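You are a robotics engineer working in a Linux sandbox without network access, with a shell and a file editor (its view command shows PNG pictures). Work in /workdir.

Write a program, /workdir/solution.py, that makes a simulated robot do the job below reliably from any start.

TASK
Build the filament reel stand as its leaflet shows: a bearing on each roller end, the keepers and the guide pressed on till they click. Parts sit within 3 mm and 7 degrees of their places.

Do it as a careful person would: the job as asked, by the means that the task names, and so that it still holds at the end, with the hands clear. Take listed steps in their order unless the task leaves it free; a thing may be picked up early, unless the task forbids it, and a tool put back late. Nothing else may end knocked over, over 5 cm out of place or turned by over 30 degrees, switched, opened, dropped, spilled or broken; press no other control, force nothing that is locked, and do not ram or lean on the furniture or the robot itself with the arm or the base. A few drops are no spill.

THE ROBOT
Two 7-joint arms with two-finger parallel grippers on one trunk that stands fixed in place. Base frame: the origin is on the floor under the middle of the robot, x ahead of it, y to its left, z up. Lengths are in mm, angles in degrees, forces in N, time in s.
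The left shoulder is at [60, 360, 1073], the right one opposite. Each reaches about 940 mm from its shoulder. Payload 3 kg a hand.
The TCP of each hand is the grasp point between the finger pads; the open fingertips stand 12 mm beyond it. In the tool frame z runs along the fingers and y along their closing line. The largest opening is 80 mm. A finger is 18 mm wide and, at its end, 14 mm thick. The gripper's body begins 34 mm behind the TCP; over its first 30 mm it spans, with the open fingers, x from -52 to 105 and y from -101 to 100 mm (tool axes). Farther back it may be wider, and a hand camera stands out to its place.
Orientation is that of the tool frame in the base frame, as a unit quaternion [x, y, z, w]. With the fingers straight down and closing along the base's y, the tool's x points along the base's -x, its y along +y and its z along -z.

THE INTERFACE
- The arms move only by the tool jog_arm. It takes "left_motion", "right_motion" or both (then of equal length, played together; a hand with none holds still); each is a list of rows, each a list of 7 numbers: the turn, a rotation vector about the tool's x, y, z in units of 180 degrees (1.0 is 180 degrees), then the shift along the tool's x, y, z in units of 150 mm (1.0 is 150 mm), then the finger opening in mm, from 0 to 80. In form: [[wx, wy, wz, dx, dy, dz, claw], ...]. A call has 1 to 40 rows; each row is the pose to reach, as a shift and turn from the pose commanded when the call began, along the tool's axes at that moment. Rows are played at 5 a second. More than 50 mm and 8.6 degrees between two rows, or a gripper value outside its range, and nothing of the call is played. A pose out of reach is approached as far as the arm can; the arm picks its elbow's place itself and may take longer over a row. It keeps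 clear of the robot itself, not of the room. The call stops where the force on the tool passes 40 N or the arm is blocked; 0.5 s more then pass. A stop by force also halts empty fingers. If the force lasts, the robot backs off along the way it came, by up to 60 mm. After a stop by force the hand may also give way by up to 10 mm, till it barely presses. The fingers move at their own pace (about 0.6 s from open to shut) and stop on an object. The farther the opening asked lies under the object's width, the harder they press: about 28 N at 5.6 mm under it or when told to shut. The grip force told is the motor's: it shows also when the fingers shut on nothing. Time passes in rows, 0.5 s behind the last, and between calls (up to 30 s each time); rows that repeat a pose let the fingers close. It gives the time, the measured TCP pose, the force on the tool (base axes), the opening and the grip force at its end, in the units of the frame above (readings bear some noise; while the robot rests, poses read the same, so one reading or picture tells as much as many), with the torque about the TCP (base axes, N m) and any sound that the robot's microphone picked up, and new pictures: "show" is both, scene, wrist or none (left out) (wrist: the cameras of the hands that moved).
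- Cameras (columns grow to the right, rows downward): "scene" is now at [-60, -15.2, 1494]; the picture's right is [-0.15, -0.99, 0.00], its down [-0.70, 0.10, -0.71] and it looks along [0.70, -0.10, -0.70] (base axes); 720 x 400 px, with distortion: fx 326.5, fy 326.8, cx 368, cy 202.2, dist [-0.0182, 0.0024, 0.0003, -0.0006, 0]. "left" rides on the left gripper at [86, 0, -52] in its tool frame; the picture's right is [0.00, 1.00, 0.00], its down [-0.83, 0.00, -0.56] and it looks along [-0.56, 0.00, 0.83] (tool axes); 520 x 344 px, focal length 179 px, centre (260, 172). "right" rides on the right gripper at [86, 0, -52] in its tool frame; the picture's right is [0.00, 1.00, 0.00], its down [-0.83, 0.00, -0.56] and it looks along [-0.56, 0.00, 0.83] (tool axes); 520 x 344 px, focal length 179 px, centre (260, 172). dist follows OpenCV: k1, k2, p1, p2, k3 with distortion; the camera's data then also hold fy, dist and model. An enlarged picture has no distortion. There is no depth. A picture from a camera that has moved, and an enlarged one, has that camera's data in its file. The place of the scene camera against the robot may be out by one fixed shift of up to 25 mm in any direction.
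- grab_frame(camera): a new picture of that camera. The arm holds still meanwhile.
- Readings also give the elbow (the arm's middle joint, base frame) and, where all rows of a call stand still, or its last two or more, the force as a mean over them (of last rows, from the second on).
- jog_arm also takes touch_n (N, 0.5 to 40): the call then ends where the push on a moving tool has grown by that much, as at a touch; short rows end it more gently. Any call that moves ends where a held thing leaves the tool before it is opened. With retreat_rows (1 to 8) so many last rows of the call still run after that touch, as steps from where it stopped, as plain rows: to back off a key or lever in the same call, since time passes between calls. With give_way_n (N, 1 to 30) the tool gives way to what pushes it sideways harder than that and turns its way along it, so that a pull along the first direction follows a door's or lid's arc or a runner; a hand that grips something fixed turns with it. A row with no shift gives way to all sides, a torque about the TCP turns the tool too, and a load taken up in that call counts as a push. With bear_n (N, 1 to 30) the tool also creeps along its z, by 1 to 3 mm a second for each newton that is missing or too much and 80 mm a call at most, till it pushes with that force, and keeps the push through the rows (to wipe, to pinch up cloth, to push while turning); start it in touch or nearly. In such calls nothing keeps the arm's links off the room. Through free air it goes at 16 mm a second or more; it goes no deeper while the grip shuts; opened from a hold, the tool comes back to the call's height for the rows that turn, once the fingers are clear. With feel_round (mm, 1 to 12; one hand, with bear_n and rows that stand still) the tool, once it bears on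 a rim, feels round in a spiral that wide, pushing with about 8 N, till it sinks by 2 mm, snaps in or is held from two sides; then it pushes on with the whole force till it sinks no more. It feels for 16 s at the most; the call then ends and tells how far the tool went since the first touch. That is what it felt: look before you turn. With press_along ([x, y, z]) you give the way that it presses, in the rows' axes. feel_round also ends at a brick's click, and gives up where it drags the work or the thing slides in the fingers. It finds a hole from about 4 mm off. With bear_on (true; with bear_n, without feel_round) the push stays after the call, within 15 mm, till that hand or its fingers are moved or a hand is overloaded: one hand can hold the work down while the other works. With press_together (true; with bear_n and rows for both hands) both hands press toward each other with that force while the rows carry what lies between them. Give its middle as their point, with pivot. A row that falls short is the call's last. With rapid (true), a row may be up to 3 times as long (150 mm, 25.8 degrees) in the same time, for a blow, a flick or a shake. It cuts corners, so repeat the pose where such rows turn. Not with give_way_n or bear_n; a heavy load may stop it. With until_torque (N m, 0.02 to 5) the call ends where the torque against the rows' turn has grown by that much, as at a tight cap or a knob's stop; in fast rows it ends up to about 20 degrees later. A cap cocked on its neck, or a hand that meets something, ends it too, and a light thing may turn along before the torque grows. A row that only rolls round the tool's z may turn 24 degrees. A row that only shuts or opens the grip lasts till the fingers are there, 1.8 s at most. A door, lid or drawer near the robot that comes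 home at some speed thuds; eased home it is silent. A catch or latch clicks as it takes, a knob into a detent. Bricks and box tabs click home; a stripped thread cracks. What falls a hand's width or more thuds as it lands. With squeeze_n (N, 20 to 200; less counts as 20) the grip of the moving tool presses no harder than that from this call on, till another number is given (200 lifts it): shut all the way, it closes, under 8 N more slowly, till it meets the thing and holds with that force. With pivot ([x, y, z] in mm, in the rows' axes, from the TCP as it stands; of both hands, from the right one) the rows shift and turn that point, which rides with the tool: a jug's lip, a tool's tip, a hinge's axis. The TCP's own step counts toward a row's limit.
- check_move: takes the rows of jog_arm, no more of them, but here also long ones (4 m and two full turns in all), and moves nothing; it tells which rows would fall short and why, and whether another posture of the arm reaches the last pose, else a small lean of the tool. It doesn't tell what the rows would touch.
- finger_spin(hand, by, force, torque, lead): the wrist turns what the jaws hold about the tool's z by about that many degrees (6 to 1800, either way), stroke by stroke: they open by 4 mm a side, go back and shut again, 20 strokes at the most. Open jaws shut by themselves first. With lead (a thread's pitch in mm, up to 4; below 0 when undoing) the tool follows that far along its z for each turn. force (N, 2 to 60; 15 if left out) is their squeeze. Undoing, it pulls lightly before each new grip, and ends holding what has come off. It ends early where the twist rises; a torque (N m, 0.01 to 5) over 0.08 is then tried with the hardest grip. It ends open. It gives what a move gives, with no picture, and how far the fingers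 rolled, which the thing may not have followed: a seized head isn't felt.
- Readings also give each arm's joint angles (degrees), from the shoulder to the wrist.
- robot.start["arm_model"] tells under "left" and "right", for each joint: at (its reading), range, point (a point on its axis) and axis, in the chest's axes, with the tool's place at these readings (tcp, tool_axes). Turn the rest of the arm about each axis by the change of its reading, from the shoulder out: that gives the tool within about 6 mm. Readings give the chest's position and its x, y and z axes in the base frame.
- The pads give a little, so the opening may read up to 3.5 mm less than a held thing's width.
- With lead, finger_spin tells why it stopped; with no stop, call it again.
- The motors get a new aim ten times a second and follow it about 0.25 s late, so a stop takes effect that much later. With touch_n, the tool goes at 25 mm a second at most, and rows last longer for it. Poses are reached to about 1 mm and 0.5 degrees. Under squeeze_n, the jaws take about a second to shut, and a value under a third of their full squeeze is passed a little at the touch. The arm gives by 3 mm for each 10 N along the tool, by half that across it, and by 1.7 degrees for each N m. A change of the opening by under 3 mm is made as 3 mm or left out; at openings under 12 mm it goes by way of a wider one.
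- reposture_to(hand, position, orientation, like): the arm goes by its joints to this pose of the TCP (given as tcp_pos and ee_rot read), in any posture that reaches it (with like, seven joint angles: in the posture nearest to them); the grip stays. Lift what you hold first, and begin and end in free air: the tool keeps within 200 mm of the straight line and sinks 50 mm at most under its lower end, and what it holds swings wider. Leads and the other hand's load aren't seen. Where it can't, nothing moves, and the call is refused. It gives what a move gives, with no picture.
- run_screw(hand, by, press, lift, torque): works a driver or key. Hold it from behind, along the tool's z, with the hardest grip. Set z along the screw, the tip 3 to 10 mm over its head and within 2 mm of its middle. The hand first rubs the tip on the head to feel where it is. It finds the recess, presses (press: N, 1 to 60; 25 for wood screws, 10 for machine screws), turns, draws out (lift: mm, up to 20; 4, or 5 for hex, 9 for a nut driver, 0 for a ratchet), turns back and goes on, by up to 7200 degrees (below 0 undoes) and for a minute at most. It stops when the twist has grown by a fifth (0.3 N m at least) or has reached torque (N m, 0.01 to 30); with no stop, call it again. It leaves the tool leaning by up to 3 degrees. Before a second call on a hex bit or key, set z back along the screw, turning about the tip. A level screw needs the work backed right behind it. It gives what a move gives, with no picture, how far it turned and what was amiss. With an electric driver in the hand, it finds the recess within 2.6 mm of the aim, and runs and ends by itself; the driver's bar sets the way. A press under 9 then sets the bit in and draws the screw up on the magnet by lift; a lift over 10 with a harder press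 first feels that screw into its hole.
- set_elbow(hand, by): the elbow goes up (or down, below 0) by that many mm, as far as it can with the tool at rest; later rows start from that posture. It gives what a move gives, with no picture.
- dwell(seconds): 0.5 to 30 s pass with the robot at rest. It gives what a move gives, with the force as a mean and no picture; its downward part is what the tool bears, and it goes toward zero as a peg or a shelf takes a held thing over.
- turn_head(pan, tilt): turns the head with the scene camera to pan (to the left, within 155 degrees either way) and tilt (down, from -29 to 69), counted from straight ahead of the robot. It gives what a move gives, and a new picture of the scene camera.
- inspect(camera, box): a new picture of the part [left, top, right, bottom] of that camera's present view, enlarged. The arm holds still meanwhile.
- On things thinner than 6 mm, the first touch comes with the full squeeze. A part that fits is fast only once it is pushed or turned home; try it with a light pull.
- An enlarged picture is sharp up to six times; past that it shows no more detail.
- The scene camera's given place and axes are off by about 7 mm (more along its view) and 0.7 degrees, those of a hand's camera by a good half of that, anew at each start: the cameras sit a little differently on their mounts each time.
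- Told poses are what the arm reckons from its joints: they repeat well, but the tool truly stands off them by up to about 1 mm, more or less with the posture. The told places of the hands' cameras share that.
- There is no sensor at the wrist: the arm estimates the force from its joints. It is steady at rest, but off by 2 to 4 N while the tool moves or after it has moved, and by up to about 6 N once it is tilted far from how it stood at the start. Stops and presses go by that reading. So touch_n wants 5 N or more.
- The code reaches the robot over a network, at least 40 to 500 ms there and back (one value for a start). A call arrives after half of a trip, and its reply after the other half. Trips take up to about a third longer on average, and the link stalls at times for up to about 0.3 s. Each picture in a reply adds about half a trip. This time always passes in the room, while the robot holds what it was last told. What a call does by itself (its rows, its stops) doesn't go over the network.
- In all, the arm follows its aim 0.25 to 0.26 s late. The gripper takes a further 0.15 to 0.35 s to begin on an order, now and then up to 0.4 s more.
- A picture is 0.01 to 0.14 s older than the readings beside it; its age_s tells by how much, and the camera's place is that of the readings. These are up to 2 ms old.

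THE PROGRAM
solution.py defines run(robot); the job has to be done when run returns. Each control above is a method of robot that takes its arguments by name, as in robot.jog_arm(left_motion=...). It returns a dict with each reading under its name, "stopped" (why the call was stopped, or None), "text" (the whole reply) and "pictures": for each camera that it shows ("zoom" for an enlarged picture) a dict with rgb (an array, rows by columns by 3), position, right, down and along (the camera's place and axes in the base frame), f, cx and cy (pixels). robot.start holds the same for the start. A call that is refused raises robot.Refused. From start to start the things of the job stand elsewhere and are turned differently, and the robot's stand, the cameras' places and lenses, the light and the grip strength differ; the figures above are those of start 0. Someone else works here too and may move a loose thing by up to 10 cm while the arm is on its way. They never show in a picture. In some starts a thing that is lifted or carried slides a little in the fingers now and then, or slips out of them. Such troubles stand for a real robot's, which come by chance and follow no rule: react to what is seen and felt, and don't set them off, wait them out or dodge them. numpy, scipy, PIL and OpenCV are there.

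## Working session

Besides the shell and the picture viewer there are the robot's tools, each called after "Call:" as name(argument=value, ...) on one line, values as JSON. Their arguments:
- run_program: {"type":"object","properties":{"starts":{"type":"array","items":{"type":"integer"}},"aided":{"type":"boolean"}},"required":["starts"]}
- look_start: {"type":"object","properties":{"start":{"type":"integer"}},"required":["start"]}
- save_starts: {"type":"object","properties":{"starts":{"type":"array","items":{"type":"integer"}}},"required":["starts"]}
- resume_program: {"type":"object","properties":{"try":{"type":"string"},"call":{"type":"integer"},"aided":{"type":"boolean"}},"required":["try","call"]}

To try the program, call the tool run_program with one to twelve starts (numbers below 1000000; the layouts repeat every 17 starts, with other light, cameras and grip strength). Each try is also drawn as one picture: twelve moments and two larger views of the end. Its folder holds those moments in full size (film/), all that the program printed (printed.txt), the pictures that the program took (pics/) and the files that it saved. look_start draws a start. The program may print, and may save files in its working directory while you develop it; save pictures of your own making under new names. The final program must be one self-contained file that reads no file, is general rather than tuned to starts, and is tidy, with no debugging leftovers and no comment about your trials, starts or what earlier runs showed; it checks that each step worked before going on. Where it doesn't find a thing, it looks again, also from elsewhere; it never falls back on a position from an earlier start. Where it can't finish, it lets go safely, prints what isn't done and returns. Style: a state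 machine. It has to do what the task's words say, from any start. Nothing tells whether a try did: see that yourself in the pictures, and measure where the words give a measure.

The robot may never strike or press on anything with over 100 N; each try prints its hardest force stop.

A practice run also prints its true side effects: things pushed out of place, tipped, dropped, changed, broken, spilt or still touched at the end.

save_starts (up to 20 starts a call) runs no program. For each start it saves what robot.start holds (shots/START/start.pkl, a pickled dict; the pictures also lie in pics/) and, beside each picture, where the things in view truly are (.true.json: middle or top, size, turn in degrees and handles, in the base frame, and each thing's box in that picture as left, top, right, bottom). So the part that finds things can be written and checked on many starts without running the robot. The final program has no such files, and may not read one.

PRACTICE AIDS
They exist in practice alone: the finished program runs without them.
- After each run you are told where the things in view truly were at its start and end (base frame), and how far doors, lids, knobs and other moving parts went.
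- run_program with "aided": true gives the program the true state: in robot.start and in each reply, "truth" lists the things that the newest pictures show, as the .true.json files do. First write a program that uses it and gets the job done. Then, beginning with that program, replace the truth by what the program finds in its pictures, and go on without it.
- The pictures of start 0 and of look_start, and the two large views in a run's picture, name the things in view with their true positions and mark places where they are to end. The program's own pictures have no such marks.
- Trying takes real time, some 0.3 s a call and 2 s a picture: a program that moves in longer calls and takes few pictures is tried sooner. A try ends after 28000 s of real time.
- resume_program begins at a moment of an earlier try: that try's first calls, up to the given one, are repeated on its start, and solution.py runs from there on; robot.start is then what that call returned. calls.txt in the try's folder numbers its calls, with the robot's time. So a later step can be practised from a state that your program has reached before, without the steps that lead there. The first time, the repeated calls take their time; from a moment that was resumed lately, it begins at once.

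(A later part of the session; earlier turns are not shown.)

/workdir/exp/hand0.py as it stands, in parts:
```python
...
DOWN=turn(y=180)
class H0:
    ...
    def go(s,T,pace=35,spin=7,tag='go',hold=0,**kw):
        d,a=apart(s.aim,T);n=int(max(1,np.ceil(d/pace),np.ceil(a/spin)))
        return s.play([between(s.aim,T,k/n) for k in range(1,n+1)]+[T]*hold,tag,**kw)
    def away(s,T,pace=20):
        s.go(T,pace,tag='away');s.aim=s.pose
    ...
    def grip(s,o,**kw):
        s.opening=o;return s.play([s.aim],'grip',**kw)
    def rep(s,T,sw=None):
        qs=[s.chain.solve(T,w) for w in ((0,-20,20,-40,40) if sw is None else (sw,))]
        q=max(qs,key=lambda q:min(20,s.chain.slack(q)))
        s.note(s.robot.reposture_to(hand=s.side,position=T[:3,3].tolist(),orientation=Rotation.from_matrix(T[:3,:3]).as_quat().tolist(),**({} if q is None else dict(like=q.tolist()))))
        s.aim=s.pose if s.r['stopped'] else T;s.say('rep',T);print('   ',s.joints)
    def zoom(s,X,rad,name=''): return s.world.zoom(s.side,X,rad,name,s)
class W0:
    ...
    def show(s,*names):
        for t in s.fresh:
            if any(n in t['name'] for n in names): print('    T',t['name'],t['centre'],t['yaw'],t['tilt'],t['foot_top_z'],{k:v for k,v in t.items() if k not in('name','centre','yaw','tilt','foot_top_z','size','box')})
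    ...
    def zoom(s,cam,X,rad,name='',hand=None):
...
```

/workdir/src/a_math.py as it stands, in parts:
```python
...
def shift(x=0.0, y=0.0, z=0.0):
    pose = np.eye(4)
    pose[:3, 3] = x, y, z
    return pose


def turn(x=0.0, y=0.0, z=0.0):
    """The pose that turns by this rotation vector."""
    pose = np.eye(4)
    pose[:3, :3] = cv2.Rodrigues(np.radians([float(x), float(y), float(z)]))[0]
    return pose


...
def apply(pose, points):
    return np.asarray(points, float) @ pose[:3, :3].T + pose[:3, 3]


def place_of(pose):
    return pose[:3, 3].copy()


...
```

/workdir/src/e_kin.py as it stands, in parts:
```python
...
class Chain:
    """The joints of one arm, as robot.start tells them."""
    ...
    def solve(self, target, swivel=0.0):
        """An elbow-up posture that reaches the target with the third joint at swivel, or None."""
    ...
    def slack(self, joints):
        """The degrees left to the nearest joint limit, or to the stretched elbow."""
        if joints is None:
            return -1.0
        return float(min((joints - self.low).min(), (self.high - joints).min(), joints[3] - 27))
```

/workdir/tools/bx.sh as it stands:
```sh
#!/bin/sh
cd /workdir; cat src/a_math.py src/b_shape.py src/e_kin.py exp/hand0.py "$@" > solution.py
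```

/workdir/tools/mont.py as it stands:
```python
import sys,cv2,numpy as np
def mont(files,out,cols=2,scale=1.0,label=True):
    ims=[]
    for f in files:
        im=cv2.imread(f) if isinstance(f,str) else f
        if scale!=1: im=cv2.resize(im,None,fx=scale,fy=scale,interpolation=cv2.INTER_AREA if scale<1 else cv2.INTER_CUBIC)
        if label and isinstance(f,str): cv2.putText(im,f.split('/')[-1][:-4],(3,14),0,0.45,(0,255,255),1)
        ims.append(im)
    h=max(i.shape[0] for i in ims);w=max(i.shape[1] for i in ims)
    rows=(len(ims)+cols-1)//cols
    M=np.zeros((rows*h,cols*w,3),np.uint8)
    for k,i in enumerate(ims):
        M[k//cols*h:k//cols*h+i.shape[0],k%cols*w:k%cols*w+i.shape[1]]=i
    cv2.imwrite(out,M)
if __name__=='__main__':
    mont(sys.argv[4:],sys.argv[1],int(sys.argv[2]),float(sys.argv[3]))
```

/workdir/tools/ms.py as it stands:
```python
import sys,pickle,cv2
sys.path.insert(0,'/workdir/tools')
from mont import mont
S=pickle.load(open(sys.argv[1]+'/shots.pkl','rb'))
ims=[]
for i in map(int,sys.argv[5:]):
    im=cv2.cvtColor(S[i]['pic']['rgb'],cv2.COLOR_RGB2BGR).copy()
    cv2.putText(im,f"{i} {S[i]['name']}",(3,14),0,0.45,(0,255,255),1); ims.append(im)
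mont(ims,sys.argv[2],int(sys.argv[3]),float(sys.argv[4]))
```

Call:
resume_program(try="009_start9", call=53, aided=true)

```text
start 9: the program crashed; ended at 129 s after 24 calls; force stops 0; side effects: roller drum0 is still touched; picture: runs/010_start9/film.png
truly, at the start (base frame, mm): reel stand base middle [649.0, -92.0, 751.0], turned -89.0 degrees; side cheek middle [750.0, -59.0, 764.0], turned -87.0 degrees; side cheek middle [738.0, -257.0, 764.0], turned -6.0 degrees; reel roller middle [812.0, 161.0, 770.0], turned -91.0 degrees; black-sealed bearing middle [645.0, 160.0, 761.0], turned -91.0 degrees; black-sealed bearing middle [644.0, 96.0, 761.0], turned -91.0 degrees; reel roller middle [811.0, 91.0, 770.0], turned -91.0 degrees; black-sealed bearing middle [700.0, 159.0, 761.0], turned -91.0 degrees; black-sealed bearing middle [699.0, 95.0, 761.0], turned -91.0 degrees; guide post middle [554.0, -118.0, 767.0], turned -154.0 degrees; bearing keeper middle [665.0, -325.0, 761.0], turned 7.0 degrees; bearing keeper middle [671.0, -372.0, 761.0], turned 7.0 degrees; filament guide middle [797.0, -196.0, 754.0], turned -74.0 degrees; keeper board middle [668.0, -350.0, 750.0], turned -83.0 degrees; roller parts board middle [750.0, 126.0, 752.0], turned -91.0 degrees
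truly, at the end (base frame, mm): reel stand base middle [683.0, -100.0, 751.0], turned -179.0 degrees; side cheek middle [701.0, -148.0, 772.0], turned -179.0 degrees; side cheek middle [699.0, -52.0, 772.0], turned 1.0 degrees; reel roller middle [812.0, 161.0, 860.0], turned -91.0 degrees; black-sealed bearing middle [645.0, 160.0, 761.0], turned -91.0 degrees; black-sealed bearing middle [644.0, 96.0, 761.0], turned -91.0 degrees; reel roller middle [811.0, 91.0, 770.0], turned -91.0 degrees; black-sealed bearing middle [700.0, 159.0, 761.0], turned -91.0 degrees; black-sealed bearing middle [699.0, 95.0, 761.0], turned -91.0 degrees; guide post middle [554.0, -118.0, 767.0], turned -154.0 degrees; bearing keeper middle [665.0, -325.0, 761.0], turned 7.0 degrees; bearing keeper middle [671.0, -372.0, 761.0], turned 7.0 degrees; filament guide middle [797.0, -196.0, 754.0], turned -74.0 degrees; roller parts board middle [750.0, 126.0, 752.0], turned -91.0 degrees; sun gear middle [827.0, 408.0, 780.0], turned -90.0 degrees; keeper board middle [668.0, -350.0, 750.0], turned -83.0 degrees
 | None | 
away right t 108.2 at [700.  -52.3 883.6] err [ 0.   -0.3  -0.4  -0.11  0.11  0.11] F [ 3.3 -1.  -1.2] w 29.6 0.1 | None | 
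rep right t 111.4 at [ 560.1 -330.1  999.6] err [ 0.1  -0.1  -0.4   0.11  0.23  0.  ] F [ 1.4 -0.6  1.3] w 29.6 0.1 | None | 
    [  8.9  -2.7  -5.5 133.   -0.1  49.9   3.5]
    T reel stand base [683.0, -100.0, 751.0] -179.0 0 [740.0, 762.0] {}
    T side cheek [701.0, -148.0, 772.0] -179.0 0 [748.0, 795.0] {}
    T side cheek [699.0, -52.0, 772.0] 1.0 0 [748.0, 795.0] {}
    T reel roller [812.0, 161.0, 770.0] -91.0 90 [750.0, 790.0] {}
    T reel roller [811.0, 91.0, 770.0] -91.0 90 [750.0, 790.0] {}
grip left t 114.4 at [ 420.1  379.4 1000.6] err [0.   0.2  0.   0.   0.   0.11] F [-0.2  0.7  1.4] w 50.0 0.0 | None | 
rep left t 118.2 at [812.  160.3 830.5] err [ 0.   -0.7   0.5   0.11 -0.23 -0.03] F [ 1.2 -1.3  2.5] w 50.0 0.0 | None | 
    [14.3 60.4  1.  59.5 -1.2 59.9 14.4]
go left t 122.8 at [812.2 160.9 773.1] err [ 0.2  -0.1   0.1   0.    0.    0.08] F [-2.   0.7  2.4] w 50.0 0.0 | None | 
grip left t 124.5 at [812.2 160.9 772.9] err [ 0.2  -0.1  -0.1  -0.11  0.    0.08] F [-3.   0.9  2.8] w 26.8 38.1 | None | 
go left t 126.6 at [812.1 160.8 863. ] err [ 0.1  -0.2   0.   -0.11  0.    0.08] F [ 1.  -1.5 -0.7] w 26.8 38.2 | None | 
    T reel roller [812.0, 161.0, 860.0] -91.0 90 [840.0, 880.0] {}
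    T reel roller [811.0, 91.0, 770.0] -91.0 90 [750.0, 790.0] {}
Traceback (most recent call last):
  File "solution.py", line 335, in run
    L.rep(shift(z=70)@S,0);L.go(shift(z=25)@S,20);L.zoom(place_of(L.pose),140,'above');w.show('reel roller','base')
    ~~~~~^^^^^^^^^^^^^^^^^
  File "solution.py", line 289, in rep
    s.note(s.robot.reposture_to(hand=s.side,position=T[:3,3].tolist(),orientation=Rotation.from_matrix(T[:3,:3]).as_quat().tolist(),**({} if q is None else dict(like=q.tolist()))))
           ~~~~~~~~~~~~~~~~~~~~^^^^^^^^^^^^^^^^^^^^^^^^^^^^^^^^^^^^^^^^^^^^^^^^^^^^^^^^^^^^^^^^^^^^^^^^^^^^^^^^^^^^^^^^^^^^^^^^^^^^^^^^^^^^^^^^^^^^^^^^^^^^^^^^^^^^^^^^^^^^^^^^^^^^
Refused: it found no way there; nothing moved
```

```bash
cd /workdir; tail -5 runs/010_start9/calls.txt; cat > exp/x3.py <<'E'
def run(robot):
    w=W0(robot);L=H0(robot,'left',w);R=H0(robot,'right',w)
    w.zoom('scene',(700,0,740),300,'turned');w.show('base','cheek','reel roller')
    B=shift(700.2,-100,740)@turn(z=-179.2)
    for x in (-55,55):
        if x>0:
            C=shift(811,91,770)@turn(z=-1)
            L.grip(50);L.rep(shift(z=60)@C@DOWN,0);L.go(shift(z=3)@C@DOWN,20,touch_n=10);L.grip(0);L.go(shift(z=60)@L.aim,20)
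        S=B@shift(x,0,33.3)@turn(y=25 if x<0 else 0)@shift(z=3)@turn(z=-90)@DOWN
        L.rep(shift(z=70)@S,0);L.go(shift(z=25)@S,20);L.zoom(place_of(L.pose),140,'above');w.show('reel roller','base')
        L.go(shift(z=-4)@S,2,touch_n=7);L.zoom(place_of(L.pose),140,'in');w.show('reel roller','base')
        L.grip(45);L.away(shift(z=70)@L.aim);L.zoom(place_of(S),140,'done');w.show('reel roller','base','cheek')
E
tools/bx.sh exp/x3.py
```

```text
72 122.8 s jog_arm
73 124.5 s jog_arm
74 126.6 s jog_arm
75 127.0 s grab_frame
76 127.7 s inspect
```

Call:
resume_program(try="010_start9", call=74, aided=true)

```text
start 9: the program crashed; ended at 129 s after 3 calls; force stops 0; side effects: roller drum0 is still touched; picture: runs/011_start9/film.png
truly, at the start (base frame, mm): reel stand base middle [649.0, -92.0, 751.0], turned -89.0 degrees; side cheek middle [750.0, -59.0, 764.0], turned -87.0 degrees; side cheek middle [738.0, -257.0, 764.0], turned -6.0 degrees; reel roller middle [812.0, 161.0, 770.0], turned -91.0 degrees; black-sealed bearing middle [645.0, 160.0, 761.0], turned -91.0 degrees; black-sealed bearing middle [644.0, 96.0, 761.0], turned -91.0 degrees; reel roller middle [811.0, 91.0, 770.0], turned -91.0 degrees; black-sealed bearing middle [700.0, 159.0, 761.0], turned -91.0 degrees; black-sealed bearing middle [699.0, 95.0, 761.0], turned -91.0 degrees; guide post middle [554.0, -118.0, 767.0], turned -154.0 degrees; bearing keeper middle [665.0, -325.0, 761.0], turned 7.0 degrees; bearing keeper middle [671.0, -372.0, 761.0], turned 7.0 degrees; filament guide middle [797.0, -196.0, 754.0], turned -74.0 degrees; keeper board middle [668.0, -350.0, 750.0], turned -83.0 degrees; roller parts board middle [750.0, 126.0,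 752.0], turned -91.0 degrees
truly, at the end (base frame, mm): reel stand base middle [683.0, -100.0, 751.0], turned -179.0 degrees; side cheek middle [701.0, -148.0, 772.0], turned -179.0 degrees; side cheek middle [699.0, -52.0, 772.0], turned 1.0 degrees; reel roller middle [812.0, 161.0, 860.0], turned -91.0 degrees; black-sealed bearing middle [645.0, 160.0, 761.0], turned -91.0 degrees; black-sealed bearing middle [644.0, 96.0, 761.0], turned -91.0 degrees; reel roller middle [811.0, 91.0, 770.0], turned -91.0 degrees; black-sealed bearing middle [700.0, 159.0, 761.0], turned -91.0 degrees; black-sealed bearing middle [699.0, 95.0, 761.0], turned -91.0 degrees; guide post middle [554.0, -118.0, 767.0], turned -154.0 degrees; bearing keeper middle [665.0, -325.0, 761.0], turned 7.0 degrees; bearing keeper middle [671.0, -372.0, 761.0], turned 7.0 degrees; filament guide middle [797.0, -196.0, 754.0], turned -74.0 degrees; roller parts board middle [750.0, 126.0, 752.0], turned -91.0 degrees; sun gear middle [827.0, 408.0, 780.0], turned -90.0 degrees; keeper board middle [668.0, -350.0, 750.0], turned -83.0 degrees
    T reel stand base [683.0, -100.0, 751.0] -179.0 0 [740.0, 762.0] {}
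    T side cheek [701.0, -148.0, 772.0] -179.0 0 [748.0, 795.0] {}
    T side cheek [699.0, -52.0, 772.0] 1.0 0 [748.0, 795.0] {}
    T reel roller [812.0, 161.0, 860.0] -91.0 90 [840.0, 880.0] {}
    T reel roller [811.0, 91.0, 770.0] -91.0 90 [750.0, 790.0] {}
Traceback (most recent call last):
  File "solution.py", line 328, in run
    L.rep(shift(z=70)@S,0);L.go(shift(z=25)@S,20);L.zoom(place_of(L.pose),140,'above');w.show('reel roller','base')
    ~~~~~^^^^^^^^^^^^^^^^^
  File "solution.py", line 289, in rep
    s.note(s.robot.reposture_to(hand=s.side,position=T[:3,3].tolist(),orientation=Rotation.from_matrix(T[:3,:3]).as_quat().tolist(),**({} if q is None else dict(like=q.tolist()))))
           ~~~~~~~~~~~~~~~~~~~~^^^^^^^^^^^^^^^^^^^^^^^^^^^^^^^^^^^^^^^^^^^^^^^^^^^^^^^^^^^^^^^^^^^^^^^^^^^^^^^^^^^^^^^^^^^^^^^^^^^^^^^^^^^^^^^^^^^^^^^^^^^^^^^^^^^^^^^^^^^^^^^^^^^^
Refused: it found no way there; nothing moved
```

```bash
cd /workdir; python tools/ms.py runs/011_start9 view/a.png 3 1 1 2 3 4 5 6; tail -4 runs/011_start9/calls.txt
```

```text
73 124.5 s jog_arm
74 126.6 s jog_arm
75 127.0 s grab_frame
76 127.7 s inspectTraceback (most recent call last):
  File "/workdir/tools/ms.py", line 7, in <module>
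    im=cv2.cvtColor(S[i]['pic']['rgb'],cv2.COLOR_RGB2BGR).copy()
                    ~^^^
IndexError: list index out of range
```

View /workdir/view/a.png

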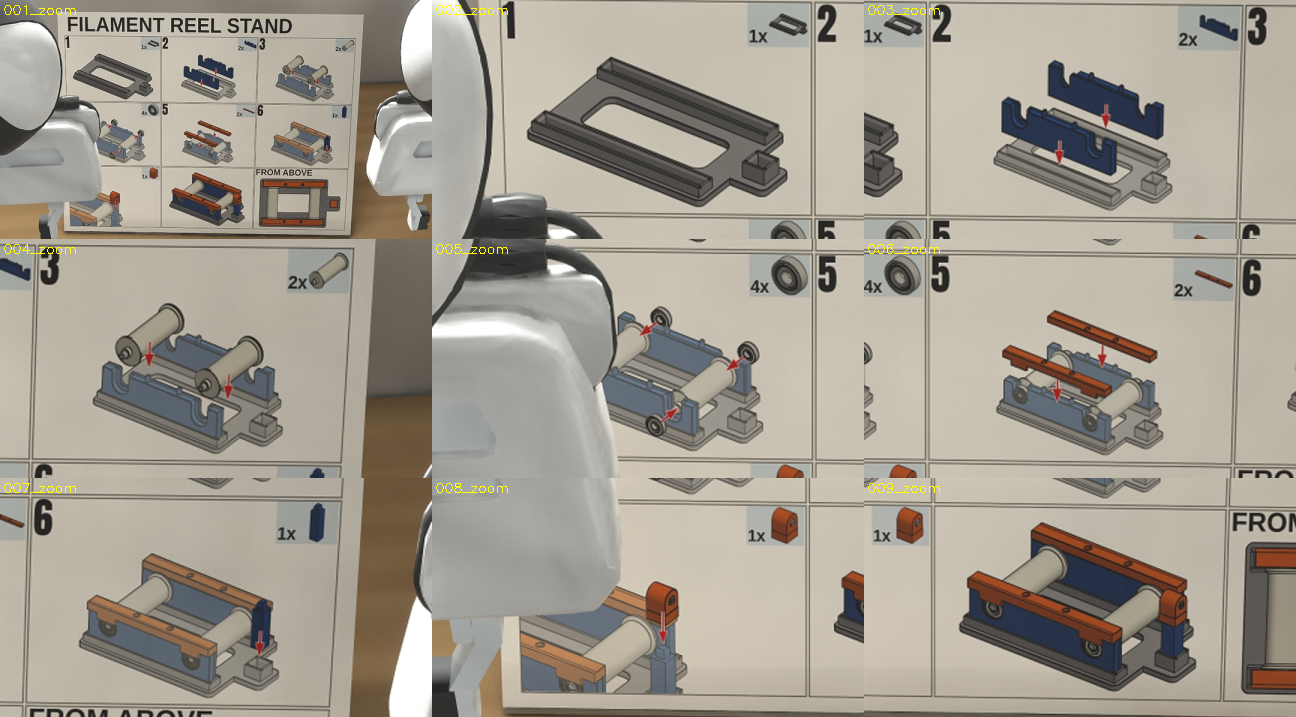

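```bash
cd /workdir; cat > exp/off.py <<'E'
import pickle
for f in ('src/a_math.py','src/b_shape.py','src/e_kin.py'): exec(open('/workdir/'+f).read())
np.set_printoptions(precision=1,suppress=True,linewidth=200)
DOWN=turn(y=180)
st=pickle.load(open('/workdir/shots/9/start.pkl','rb'))
CH={h:Chain(st['arm_model'][h],shift(*st['chest position'])) for h in ('left','right')}
def test(h,T):
    for sw in (-30,0,30):
        q=CH[h].solve(T,sw);print(h,place_of(T),sw,q,round(CH[h].slack(q),1))
E
python - <<'E'
exec(open('/workdir/exp/off.py').read())
for h in CH: print(CH[h].low,CH[h].high,CH[h].axes[0],CH[h].points[:2])
B=shift(700.2,-100,740)@turn(z=-179.2)
for a in (-90,90):
  S=B@shift(-55,0,33.3)@turn(y=25)@shift(z=3)@turn(z=a)@DOWN
  print(S);test('left',shift(z=70)@S)
E
```

```text
[-164.  -99. -164.    6. -164.  -33. -209.] [164.  99. 164. 174. 164. 179. 119.] [ 0.  0. -1.] [[  60.   360.1 1073. ]
 [  60.   360.1 1073. ]]
[-164.  -99. -164.    6. -164.  -33. -209.] [164.  99. 164. 174. 164. 179. 119.] [0. 0. 1.] [[  60.  -359.9 1073. ]
 [  60.  -359.9 1073. ]]
[[  0.   -0.9   0.4 753.9]
 [ -1.   -0.    0.  -99.2]
 [ -0.   -0.4  -0.9 776. ]
 [  0.    0.    0.    1. ]]
left [753.9 -99.2 846. ] -30 [ 54.   65.  -30.   63.7  15.8  36.8 124.4] -5.4
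left [753.9 -99.2 846. ] 0 [  35.1   60.6    0.    63.3  -23.8   37.9 -217.5] -8.5
left [753.9 -99.2 846. ] 30 [  17.9   65.3   30.    60.6  -56.8   47.1 -206.2] 2.8
[[ -0.    0.9   0.4 753.9]
 [  1.    0.    0.  -99.2]
 [ -0.    0.4  -0.9 776. ]
 [  0.    0.    0.    1. ]]
left [753.9 -99.2 846. ] -30 [ 54.   65.  -30.   63.7  15.8  36.8 -55.6] 34.0
left [753.9 -99.2 846. ] 0 [ 35.1  60.6   0.   63.3 -23.8  37.9 -37.5] 36.3
left [753.9 -99.2 846. ] 30 [ 17.9  65.3  30.   60.6 -56.8  47.1 -26.2] 33.6
```

```bash
cd /workdir; sed -i 's/@turn(z=-90)@DOWN/@turn(z=90)@DOWN/' exp/x3.py; tools/bx.sh exp/x3.py
```

```text
(no output)
```

Call:
resume_program(try="010_start9", call=74, aided=true)

```text
start 9: the program ran to its end; ended at 171 s after 29 calls; force stops 0; side effects: none; picture: runs/012_start9/film.png
truly, at the start (base frame, mm): reel stand base middle [649.0, -92.0, 751.0], turned -89.0 degrees; side cheek middle [750.0, -59.0, 764.0], turned -87.0 degrees; side cheek middle [738.0, -257.0, 764.0], turned -6.0 degrees; reel roller middle [812.0, 161.0, 770.0], turned -91.0 degrees; black-sealed bearing middle [645.0, 160.0, 761.0], turned -91.0 degrees; black-sealed bearing middle [644.0, 96.0, 761.0], turned -91.0 degrees; reel roller middle [811.0, 91.0, 770.0], turned -91.0 degrees; black-sealed bearing middle [700.0, 159.0, 761.0], turned -91.0 degrees; black-sealed bearing middle [699.0, 95.0, 761.0], turned -91.0 degrees; guide post middle [554.0, -118.0, 767.0], turned -154.0 degrees; bearing keeper middle [665.0, -325.0, 761.0], turned 7.0 degrees; bearing keeper middle [671.0, -372.0, 761.0], turned 7.0 degrees; filament guide middle [797.0, -196.0, 754.0], turned -74.0 degrees; keeper board middle [668.0, -350.0, 750.0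], turned -83.0 degrees; roller parts board middle [750.0, 126.0, 752.0], turned -91.0 degrees
truly, at the end (base frame, mm): reel stand base middle [683.0, -100.0, 751.0], turned -179.0 degrees; side cheek middle [701.0, -148.0, 771.0], turned -179.0 degrees; side cheek middle [700.0, -52.0, 771.0], turned 1.0 degrees; reel roller middle [756.0, -99.0, 774.0], turned -179.0 degrees; black-sealed bearing middle [645.0, 160.0, 761.0], turned -91.0 degrees; black-sealed bearing middle [644.0, 96.0, 761.0], turned -91.0 degrees; reel roller middle [646.0, -101.0, 774.0], turned -179.0 degrees; black-sealed bearing middle [700.0, 159.0, 761.0], turned -91.0 degrees; black-sealed bearing middle [699.0, 95.0, 761.0], turned -91.0 degrees; guide post middle [554.0, -118.0, 767.0], turned -154.0 degrees; bearing keeper middle [665.0, -325.0, 761.0], turned 7.0 degrees; bearing keeper middle [671.0, -372.0, 761.0], turned 7.0 degrees; filament guide middle [797.0, -196.0, 754.0], turned -74.0 degrees; roller parts board middle [750.0, 126.0, 752.0], turned -91.0 degrees; keeper board middle [668.0, -350.0, 750.0], turned -83.0 degrees; reel stand leaflet middle [1079.0, -68.0, 873.0], turned -88.0 degrees
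 751.0] -179.0 0 [740.0, 762.0] {}
    T side cheek [701.0, -148.0, 771.0] -179.0 0 [748.0, 795.0] {}
    T side cheek [700.0, -52.0, 771.0] 1.0 0 [748.0, 795.0] {}
    T reel roller [756.0, -99.0, 774.0] -179.0 90 [753.0, 794.0] {}
    T reel roller [811.0, 91.0, 770.0] -91.0 90 [750.0, 790.0] {}
grip left t 145.3 at [754.2 -98.8 841.5] err [ 0.1  -0.2   0.3  -0.08 -0.08 -0.02] F [-0.4 -0.1  0. ] w 49.6 0.1 | None | 
rep left t 147.9 at [811.1  91.6 830.1] err [ 0.1   0.6   0.1  -0.   -0.11  0.2 ] F [1.  0.6 1.7] w 49.6 0.0 | None | 
    [20.4 68.4 -1.6 44.9  1.6 66.7 18.4]
go left t 151.2 at [810.7  91.1 773.1] err [-0.3   0.1   0.1  -0.   -0.11  0.08] F [ 0.9  0.2 -0.3] w 49.6 0.0 | None | 
grip left t 153.3 at [810.7  91.  773.1] err [-0.3   0.    0.1  -0.   -0.11  0.08] F [0.9 0.8 0.4] w 26.8 38.1 | None | 
go left t 154.9 at [810.9  91.  832.5] err [-0.1   0.   -0.5   0.    0.    0.08] F [-0.5  0.5  0.3] w 26.8 37.5 | None | 
rep left t 157.6 at [ 645.4 -101.2  846.5] err [ 0.19 -0.43  0.2   0.16 -0.16  0.33] F [0.3 0.7 1.1] w 26.8 38.0 | None | 
    [ 37.5  50.6   1.1  75.   -1.4  54.3 -49.9]
go left t 159.4 at [ 645.6 -100.6  801.4] err [ 0.39  0.17  0.1   0.16 -0.16 -0.23] F [ 0.6 -0.2  1.2] w 26.8 37.8 | None | 
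    T reel stand base [683.0, -100.0, 751.0] -179.0 0 [740.0, 762.0] {}
    T reel roller [756.0, -99.0, 774.0] -179.0 90 [753.0, 794.0] {}
    T reel roller [646.0, -101.0, 798.0] -179.0 90 [778.0, 819.0] {}
go left t 164.9 at [ 645.6 -101.3  776.9] err [ 0.39 -0.53  4.6  -0.08 -0.24 -0.15] F [0.1 1.2 0.4] w 26.8 37.7 | stopped in row 15 (left hand): the force on the tool changed by as much as was asked; the commanded pose now lies on the row's line, as far along as the tool got | 
    T reel stand base [683.0, -100.0, 751.0] -179.0 0 [740.0, 762.0] {}
    T reel roller [756.0, -99.0, 774.0] -179.0 90 [753.0, 794.0] {}
    T reel roller [646.0, -101.0, 774.0] -179.0 90 [754.0, 794.0] {}
grip left t 167.8 at [ 645.6 -101.3  776.9] err [0. 0. 0. 0. 0. 0.] F [0.1 1.1 0.3] w 44.8 0.1 | None | 
away left t 169.5 at [ 645.3 -100.9  845.9] err [-0.3  0.4 -1.   0.   0.   0. ] F [0.  0.3 0.8] w 44.8 0.1 | None | 
    T reel stand base [683.0, -100.0, 751.0] -179.0 0 [740.0, 762.0] {}
    T side cheek [701.0, -148.0, 771.0] -179.0 0 [748.0, 795.0] {}
    T side cheek [700.0, -52.0, 771.0] 1.0 0 [748.0, 795.0] {}
    T reel roller [756.0, -99.0, 774.0] -179.0 90 [753.0, 794.0] {}
    T reel roller [646.0, -101.0, 774.0] -179.0 90 [754.0, 794.0] {}
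```

```bash
cd /workdir; python tools/ms.py runs/012_start9 view/a.png 3 1 1 2 3 4 5 6; tail -4 runs/012_start9/calls.txt
python - <<'E'
exec(open('/workdir/exp/off.py').read())
B=shift(700.5,-100,740)@turn(z=-179.2)
for yaw in (-90,-60,-30,0,30):
    print(yaw);test('left',shift(644,96,761.5)@turn(z=yaw)@DOWN@turn(y=55)@shift(7,0,-12))
for yaw in (150,180,210):
    print(yaw);test('left',shift(644,96,761.5)@turn(z=yaw)@DOWN@turn(y=55)@shift(7,0,-12));test('right',shift(644,96,761.5)@turn(z=yaw+30)@DOWN@turn(y=55)@shift(7,0,-12))
for x in (645,755):
    T=shift(x,-50,773.5)@turn(z=-90)@DOWN@turn(y=-35)@shift(7,0,-12);print(T[:3,2]);test('left',T)
    T=shift(x,-150,773.5)@turn(z=90)@DOWN@turn(y=-35)@shift(7,0,-12);print(T[:3,2]);test('right',T)
E
```

```text
100 167.8 s jog_arm
101 169.5 s jog_arm
102 170.0 s grab_frame
103 170.7 s inspect
-90
left [644.   90.2 774.1] -30 [ 56.3  68.1 -30.   69.  -14.9  82.3 -48.3] 30.9
left [644.   90.2 774.1] 0 [ 37.   63.7   0.   67.2 -40.9  89.8 -37.2] 35.3
left [644.   90.2 774.1] 30 [ 19.   68.5  30.   65.2 -65.1 101.6 -30.2] 30.5
-60
left [646.9  91.  774.1] -30 None -1.0
left [646.9  91.  774.1] 0 None -1.0
left [646.9  91.  774.1] 30 None -1.0
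-30
left [649.   93.1 774.1] -30 None -1.0
left [649.   93.1 774.1] 0 None -1.0
left [649.   93.1 774.1] 30 None -1.0
0
left [649.8  96.  774.1] -30 None -1.0
left [649.8  96.  774.1] 0 None -1.0
left [649.8  96.  774.1] 30 None -1.0
30
left [649.   98.9 774.1] -30 [ 26.9  75.9 -30.   49.7  60.3 109.8  28.7] 22.7
left [649.   98.9 774.1] 0 [ 12.8  71.6   0.   51.9  34.5 100.7  35.2] 24.9
left [649.   98.9 774.1] 30 [-2.6 75.2 30.  53.4  8.2 95.7 45. ] 23.8
150
left [639.   98.9 774.1] -30 [ 55.8  44.6 -30.  114.9 163.1  32.4  33.2] 0.9
left [639.   98.9 774.1] 0 [  21.1   53.2    0.   122.    -9.5  -50.2 -179. ] -17.2
left [639.   98.9 774.1] 30 [  -8.1   45.3   30.   112.2 -181.    25.3  -25.1] -17.0
right [638.2  96.  774.1] -30 [ 64.7  57.1 -30.   90.7 -88.9  17.8 -41.4] 41.9
right [638.2  96.  774.1] 0 [  41.6   51.8    0.    91.7 -105.5   34.3  -44.5] 47.2
right [638.2  96.  774.1] 30 [  17.6   56.7   30.    93.7 -119.5   50.3  -51.7] 42.3
180
left [638.2  96.  774.1] -30 [  56.2   45.6  -30.   110.  -139.2   20.2   -1.5] 24.8
left [638.2  96.  774.1] 0 [  26.9   39.3    0.   113.9 -136.7   32.7  -22.1] 27.3
left [638.2  96.  774.1] 30 [  -2.7   44.1   30.   116.9 -139.4   44.9  -38. ] 24.6
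right [639.   93.1 774.1] -30 [ 65.7  59.4 -30.   84.5 179.2  10.8  32.4] -15.2
right [639.   93.1 774.1] 0 [  37.2   52.2    0.    87.6 -157.7   15.7  -17.4] 6.3
right [639.   93.1 774.1] 30 [  10.2   57.2   30.    91.9 -150.4   25.1  -49.2] 13.6
210
left [639.   93.1 774.1] -30 [ 59.6  47.3 -30.  109.9 -78.9  30.4 -36.2] 51.7
left [639.   93.1 774.1] 0 [ 33.   42.3   0.  109.6 -94.5  47.1 -35.1] 56.7
left [639.   93.1 774.1] 30 [   6.2   47.3   30.   110.4 -107.4   63.5  -38.1] 51.7
right [641.1  91.  774.1] -30 [ 62.9  56.1 -30.   94.9 134.9  37.4  51.7] 29.1
right [641.1  91.  774.1] 0 [ 37.7  51.3   0.   91.2 129.   23.6  35.3] 35.0
right [641.1  91.  774.1] 30 [   4.8   67.3   30.    98.9  -32.7  -24.9 -197.7] 8.1
[ 0.  -0.6 -0.8]
left [645.  -37.4 779.3] -30 [  54.9   53.3  -30.    93.3   84.2   49.3 -116.4] 45.7
left [645.  -37.4 779.3] 0 [  31.2   48.     0.    94.8   62.2   33.7 -111.2] 51.0
left [645.  -37.4 779.3] 30 [  4.9  52.9  30.   98.6  25.7  20.7 -91.9] 46.1
[ 0.   0.6 -0.8]
right [ 645.  -162.6  779.3] -30 [  39.9   43.9  -30.   108.7   79.    54.4 -133.9] 55.1
right [ 645.  -162.6  779.3] 0 [  13.4   38.9    0.   110.2   61.2   39.5 -128.3] 60.1
right [ 645.  -162.6  779.3] 30 [ -15.    43.4   30.   113.2   33.9   26.9 -113.4] 55.6
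[ 0.  -0.6 -0.8]
left [755.  -37.4 779.3] -30 [  42.2   69.7  -30.    61.7   76.2   57.5 -103.3] 29.3
left [755.  -37.4 779.3] 0 [ 25.3  65.1   0.   63.8  47.   45.2 -97. ] 33.9
left [755.  -37.4 779.3] 30 [  6.3  69.3  30.   66.3   9.4  37.5 -81.7] 29.7
[ 0.   0.6 -0.8]
right [ 755.  -162.6  779.3] -30 [  31.6   58.6  -30.    81.6   74.2   62.2 -122.6] 40.4
right [ 755.  -162.6  779.3] 0 [  10.1   53.4    0.    83.5   49.3   48.1 -115.5] 45.6
right [ 755.  -162.6  779.3] 30 [-13.5  58.3  30.   86.1  15.8  38.5 -99.4] 40.7
```

View /workdir/view/a.png

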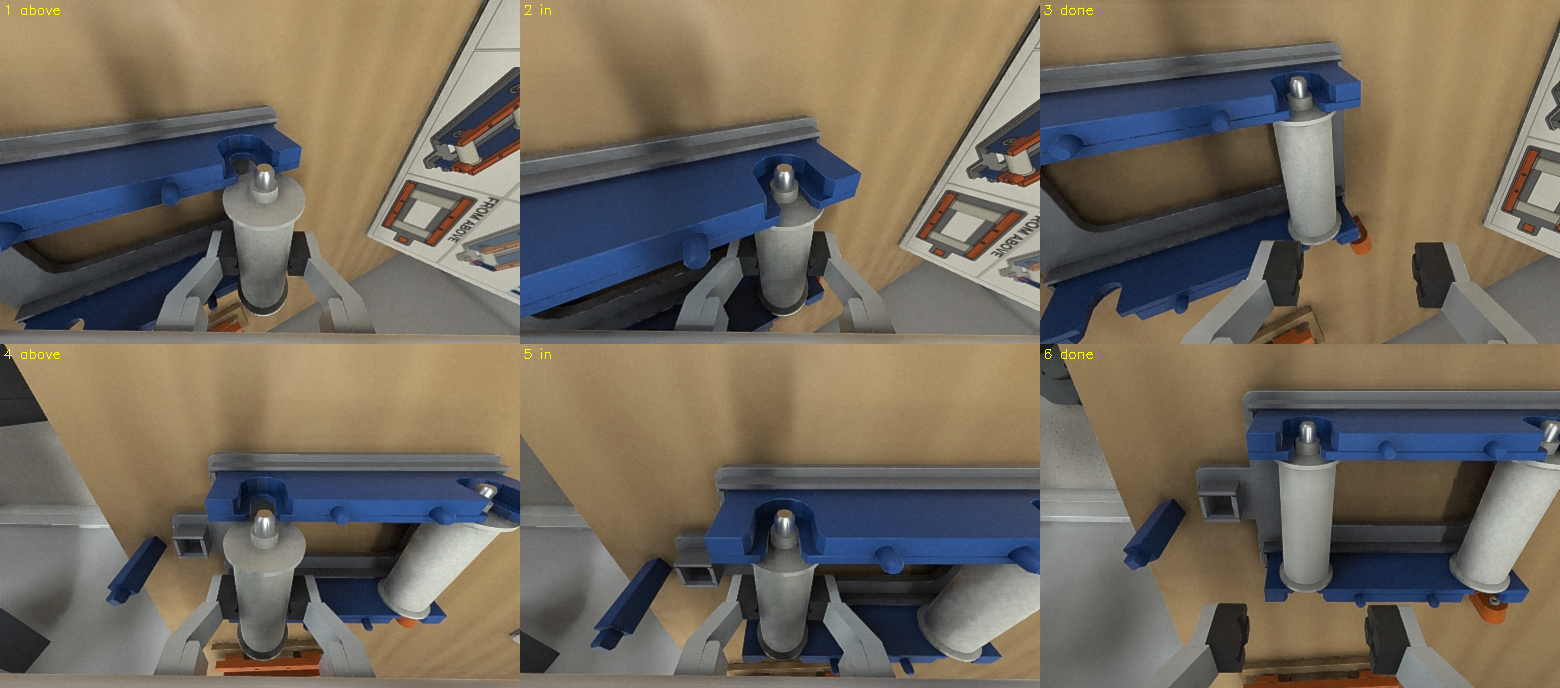

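```bash
cd /workdir; cat > exp/x4.py <<'E'
def run(robot):
    w=W0(robot);L=H0(robot,'left',w);R=H0(robot,'right',w)
    G=turn(y=55)@shift(8.2,0,-12.8)
    X=shift(644,96,761.5);T=X@turn(z=200)@DOWN@G
    L.grip(36);L.rep(shift(z=90)@T,0);L.go(shift(z=20)@T);L.zoom(place_of(X),45,'pre');L.go(T,4,touch_n=7);L.zoom(place_of(X),45,'at')
    L.grip(0);L.zoom(place_of(X),35,'shut');L.go(shift(z=12)@T,3);L.go(shift(z=80)@T,20);L.zoom(apply(L.pose,(-8,0,12)),35,'held');w.show('bearing')
    S=shift(645,-46.7,773.6)@turn(z=-89.2)@DOWN@turn(y=-35)@shift(8.2,0,-12.8)
    L.rep(shift(0,20,80)@S,0);L.go(shift(0,20,30)@S);L.zoom((645,-47,775),45,'pocket');L.go(shift(0,8,0)@S,10);L.zoom((645,-47,775),45,'front');w.show('bearing','reel roller','cheek')
    w.zoom('scene',(645,-47,775),150,'scene')
E
tools/bx.sh exp/x4.py
```

```text
(no output)
```

Call:
resume_program(try="012_start9", call=101, aided=true)

```text
start 9: the program ran to its end; ended at 200 s after 24 calls; force stops 0; side effects: roller bearing01 is still touched; picture: runs/013_start9/film.png
truly, at the start (base frame, mm): reel stand base middle [649.0, -92.0, 751.0], turned -89.0 degrees; side cheek middle [750.0, -59.0, 764.0], turned -87.0 degrees; side cheek middle [738.0, -257.0, 764.0], turned -6.0 degrees; reel roller middle [812.0, 161.0, 770.0], turned -91.0 degrees; black-sealed bearing middle [645.0, 160.0, 761.0], turned -91.0 degrees; black-sealed bearing middle [644.0, 96.0, 761.0], turned -91.0 degrees; reel roller middle [811.0, 91.0, 770.0], turned -91.0 degrees; black-sealed bearing middle [700.0, 159.0, 761.0], turned -91.0 degrees; black-sealed bearing middle [699.0, 95.0, 761.0], turned -91.0 degrees; guide post middle [554.0, -118.0, 767.0], turned -154.0 degrees; bearing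 keeper middle [665.0, -325.0, 761.0], turned 7.0 degrees; bearing keeper middle [671.0, -372.0, 761.0], turned 7.0 degrees; filament guide middle [797.0, -196.0, 754.0], turned -74.0 degrees; keeper board middle [668.0, -350.0, 750.0], turned -83.0 degrees; roller parts board middle [750.0, 126.0, 752.0], turned -91.0 degrees
truly, at the end (base frame, mm): reel stand base middle [683.0, -100.0, 751.0], turned -179.0 degrees; side cheek middle [701.0, -148.0, 771.0], turned -179.0 degrees; side cheek middle [700.0, -52.0, 771.0], turned 1.0 degrees; reel roller middle [756.0, -99.0, 774.0], turned -179.0 degrees; black-sealed bearing middle [645.0, 160.0, 761.0], turned -91.0 degrees; black-sealed bearing middle [645.0, -38.0, 773.0], turned -1.0 degrees; reel roller middle [646.0, -101.0, 774.0], turned -179.0 degrees; black-sealed bearing middle [700.0, 159.0, 761.0], turned -91.0 degrees; black-sealed bearing middle [699.0, 95.0, 761.0], turned -91.0 degrees; guide post middle [554.0, -118.0, 767.0], turned -154.0 degrees; bearing keeper middle [665.0, -325.0, 761.0], turned 7.0 degrees; bearing keeper middle [671.0, -372.0, 761.0], turned 7.0 degrees; filament guide middle [797.0, -196.0, 754.0], turned -74.0 degrees; roller parts board middle [750.0, 127.0, 752.0], turned -91.0 degrees; keeper board middle [668.0, -350.0, 750.0], turned -83.0 degrees; reel stand leaflet middle [1079.0, -68.0, 873.0], turned -88.0 degrees
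grip left t 171.1 at [ 645.5 -100.7  846.7] err [ 0.6   0.2   0.6   0.08  0.57 -0.  ] F [ 1.  -1.2  0.1] w 35.6 0.1 | None | 
rep left t 174.6 at [638.5  93.9 866. ] err [-0.07 -0.12  0.44  0.11 -0.14  0.04] F [-1.5 -0.1 -2.4] w 35.6 0.0 | None | 
    [  31.2   28.4   -0.6  117.9 -100.2   40.   -41.7]
go left t 176.0 at [638.5  93.6 795.3] err [-0.07 -0.42 -0.26  0.07 -0.2   0.16] F [-3.8  1.9 -0.9] w 35.6 0.1 | None | 
go left t 179.3 at [638.5  94.  775.4] err [-0.07 -0.02 -0.16  0.04 -0.05  0.15] F [-2.   1.7 -1. ] w 35.6 0.1 | None | 
grip left t 182.1 at [638.4  94.1 775.3] err [-0.17  0.08 -0.26  0.04 -0.05  0.15] F [-1.9  2.  -0.6] w 20.2 38.2 | None | 
go left t 185.1 at [638.8  93.7 787. ] err [ 0.23 -0.32 -0.56  0.04 -0.05  0.15] F [-2.7  1.1 -2.7] w 20.2 38.2 | None | 
go left t 186.9 at [638.6  94.2 854.9] err [ 0.03  0.18 -0.66  0.04 -0.05  0.15] F [-0.3  2.2 -0.8] w 20.2 37.8 | None | 
    T black-sealed bearing [645.0, 160.0, 761.0] -91.0 0 [758.0, 765.0] {}
    T black-sealed bearing [644.0, 96.0, 842.0] -87.0 1 [838.0, 846.0] {}
    T black-sealed bearing [700.0, 159.0, 761.0] -91.0 0 [758.0, 765.0] {}
    T black-sealed bearing [699.0, 95.0, 761.0] -91.0 0 [758.0, 765.0] {}
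    T bearing keeper [665.0, -325.0, 761.0] 7.0 0 [753.0, 769.0] {}
    T bearing keeper [671.0, -372.0, 761.0] 7.0 0 [753.0, 769.0] {}
rep left t 192.9 at [644.8 -12.3 859.5] err [-0.    0.34  0.12 -0.08  0.09  0.02] F [-1.   1.3  1.7] w 20.2 38.0 | None | 
    [  26.9   36.6    2.2  102.3   55.3   35.8 -105.3]
go left t 194.3 at [644.7 -13.  810.6] err [-0.1  -0.36  1.22 -0.13 -0.01 -0.03] F [ 1.  -0.1  2.2] w 20.2 38.1 | None | 
go left t 197.5 at [644.7 -24.9 779.2] err [-0.1  -0.26 -0.18 -0.08  0.09  0.02] F [0.3 1.1 2.4] w 20.2 38.1 | None | 
    T side cheek [701.0, -148.0, 771.0] -179.0 0 [748.0, 795.0] {}
    T side cheek [700.0, -52.0, 771.0] 1.0 0 [748.0, 795.0] {}
    T reel roller [756.0, -99.0, 774.0] -179.0 90 [753.0, 794.0] {}
    T black-sealed bearing [645.0, 160.0, 761.0] -91.0 0 [758.0, 765.0] {}
    T black-sealed bearing [645.0, -38.0, 773.0] -1.0 90 [760.0, 787.0] {}
    T reel roller [646.0, -101.0, 774.0] -179.0 90 [754.0, 794.0] {}
    T black-sealed bearing [700.0, 159.0, 761.0] -91.0 0 [758.0, 765.0] {}
    T black-sealed bearing [699.0, 95.0, 761.0] -91.0 0 [758.0, 765.0] {}
    T bearing keeper [665.0, -325.0, 761.0] 7.0 0 [753.0, 769.0] {}
    T bearing keeper [671.0, -372.0, 761.0] 7.0 0 [753.0, 769.0] {}
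```

```bash
cd /workdir; python tools/ms.py runs/013_start9 view/a.png 3 1.15 0 1 2 3 4 5; tail -7 runs/013_start9/calls.txt
```

```text
119 194.8 s grab_frame
120 195.5 s inspect
121 197.5 s jog_arm
122 197.9 s grab_frame
123 198.5 s inspect
124 199.2 s grab_frame
125 199.8 s inspect
```

View /workdir/view/a.png

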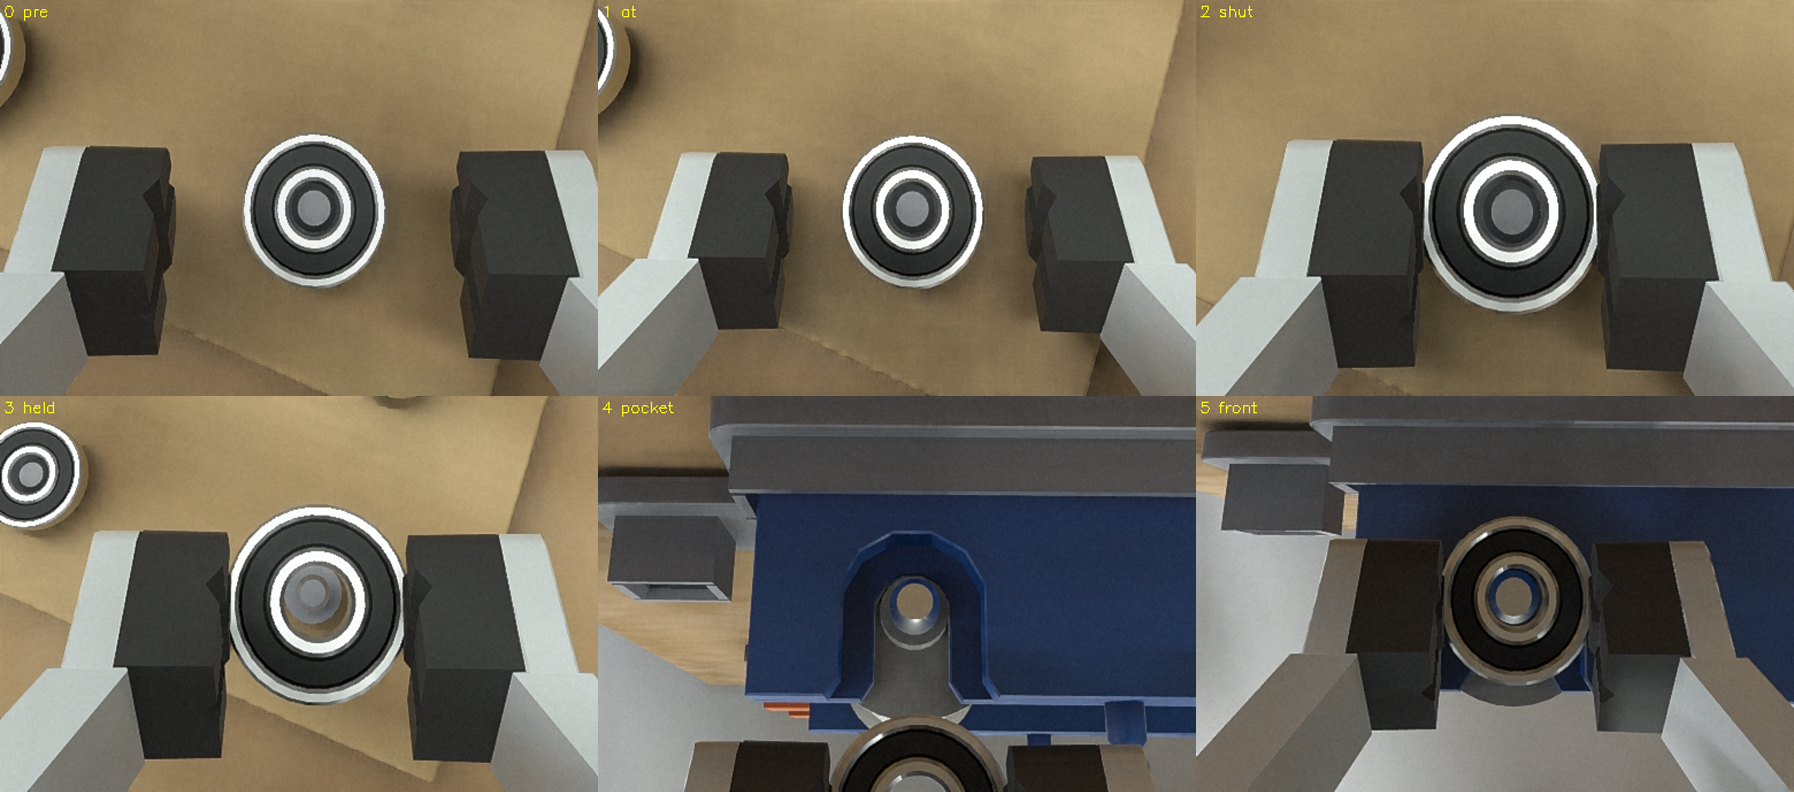

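```bash
cd /workdir; cat > exp/x5.py <<'E'
def run(robot):
    w=W0(robot);L=H0(robot,'left',w);R=H0(robot,'right',w)
    def look(n):
        L.zoom((645,-47,775),45,n)
        print('     ',[(t['name'][-7:],t['centre'],t['yaw'],t['tilt']) for t in w.fresh if abs(t['centre'][0]-670)<32 and -110<t['centre'][1]<0])
    A=L.aim
    for d in (4,6.1,8.2,10.3):
        L.go(shift(0,-d,0)@A,2.2);look(str(d))
    L.grip(30);look('open')
    L.go(shift(0,4,0)@A,5);look('back')
    L.grip(0);look('shut')
    for d in (6,8.1,10.2,12.3,14.4,16.5):
        L.go(shift(0,-d,0)@A,2.2);look(str(d))
    L.go(shift(0,6,25)@A,10);look('end')
E
tools/bx.sh exp/x5.py
```

```text
(no output)
```

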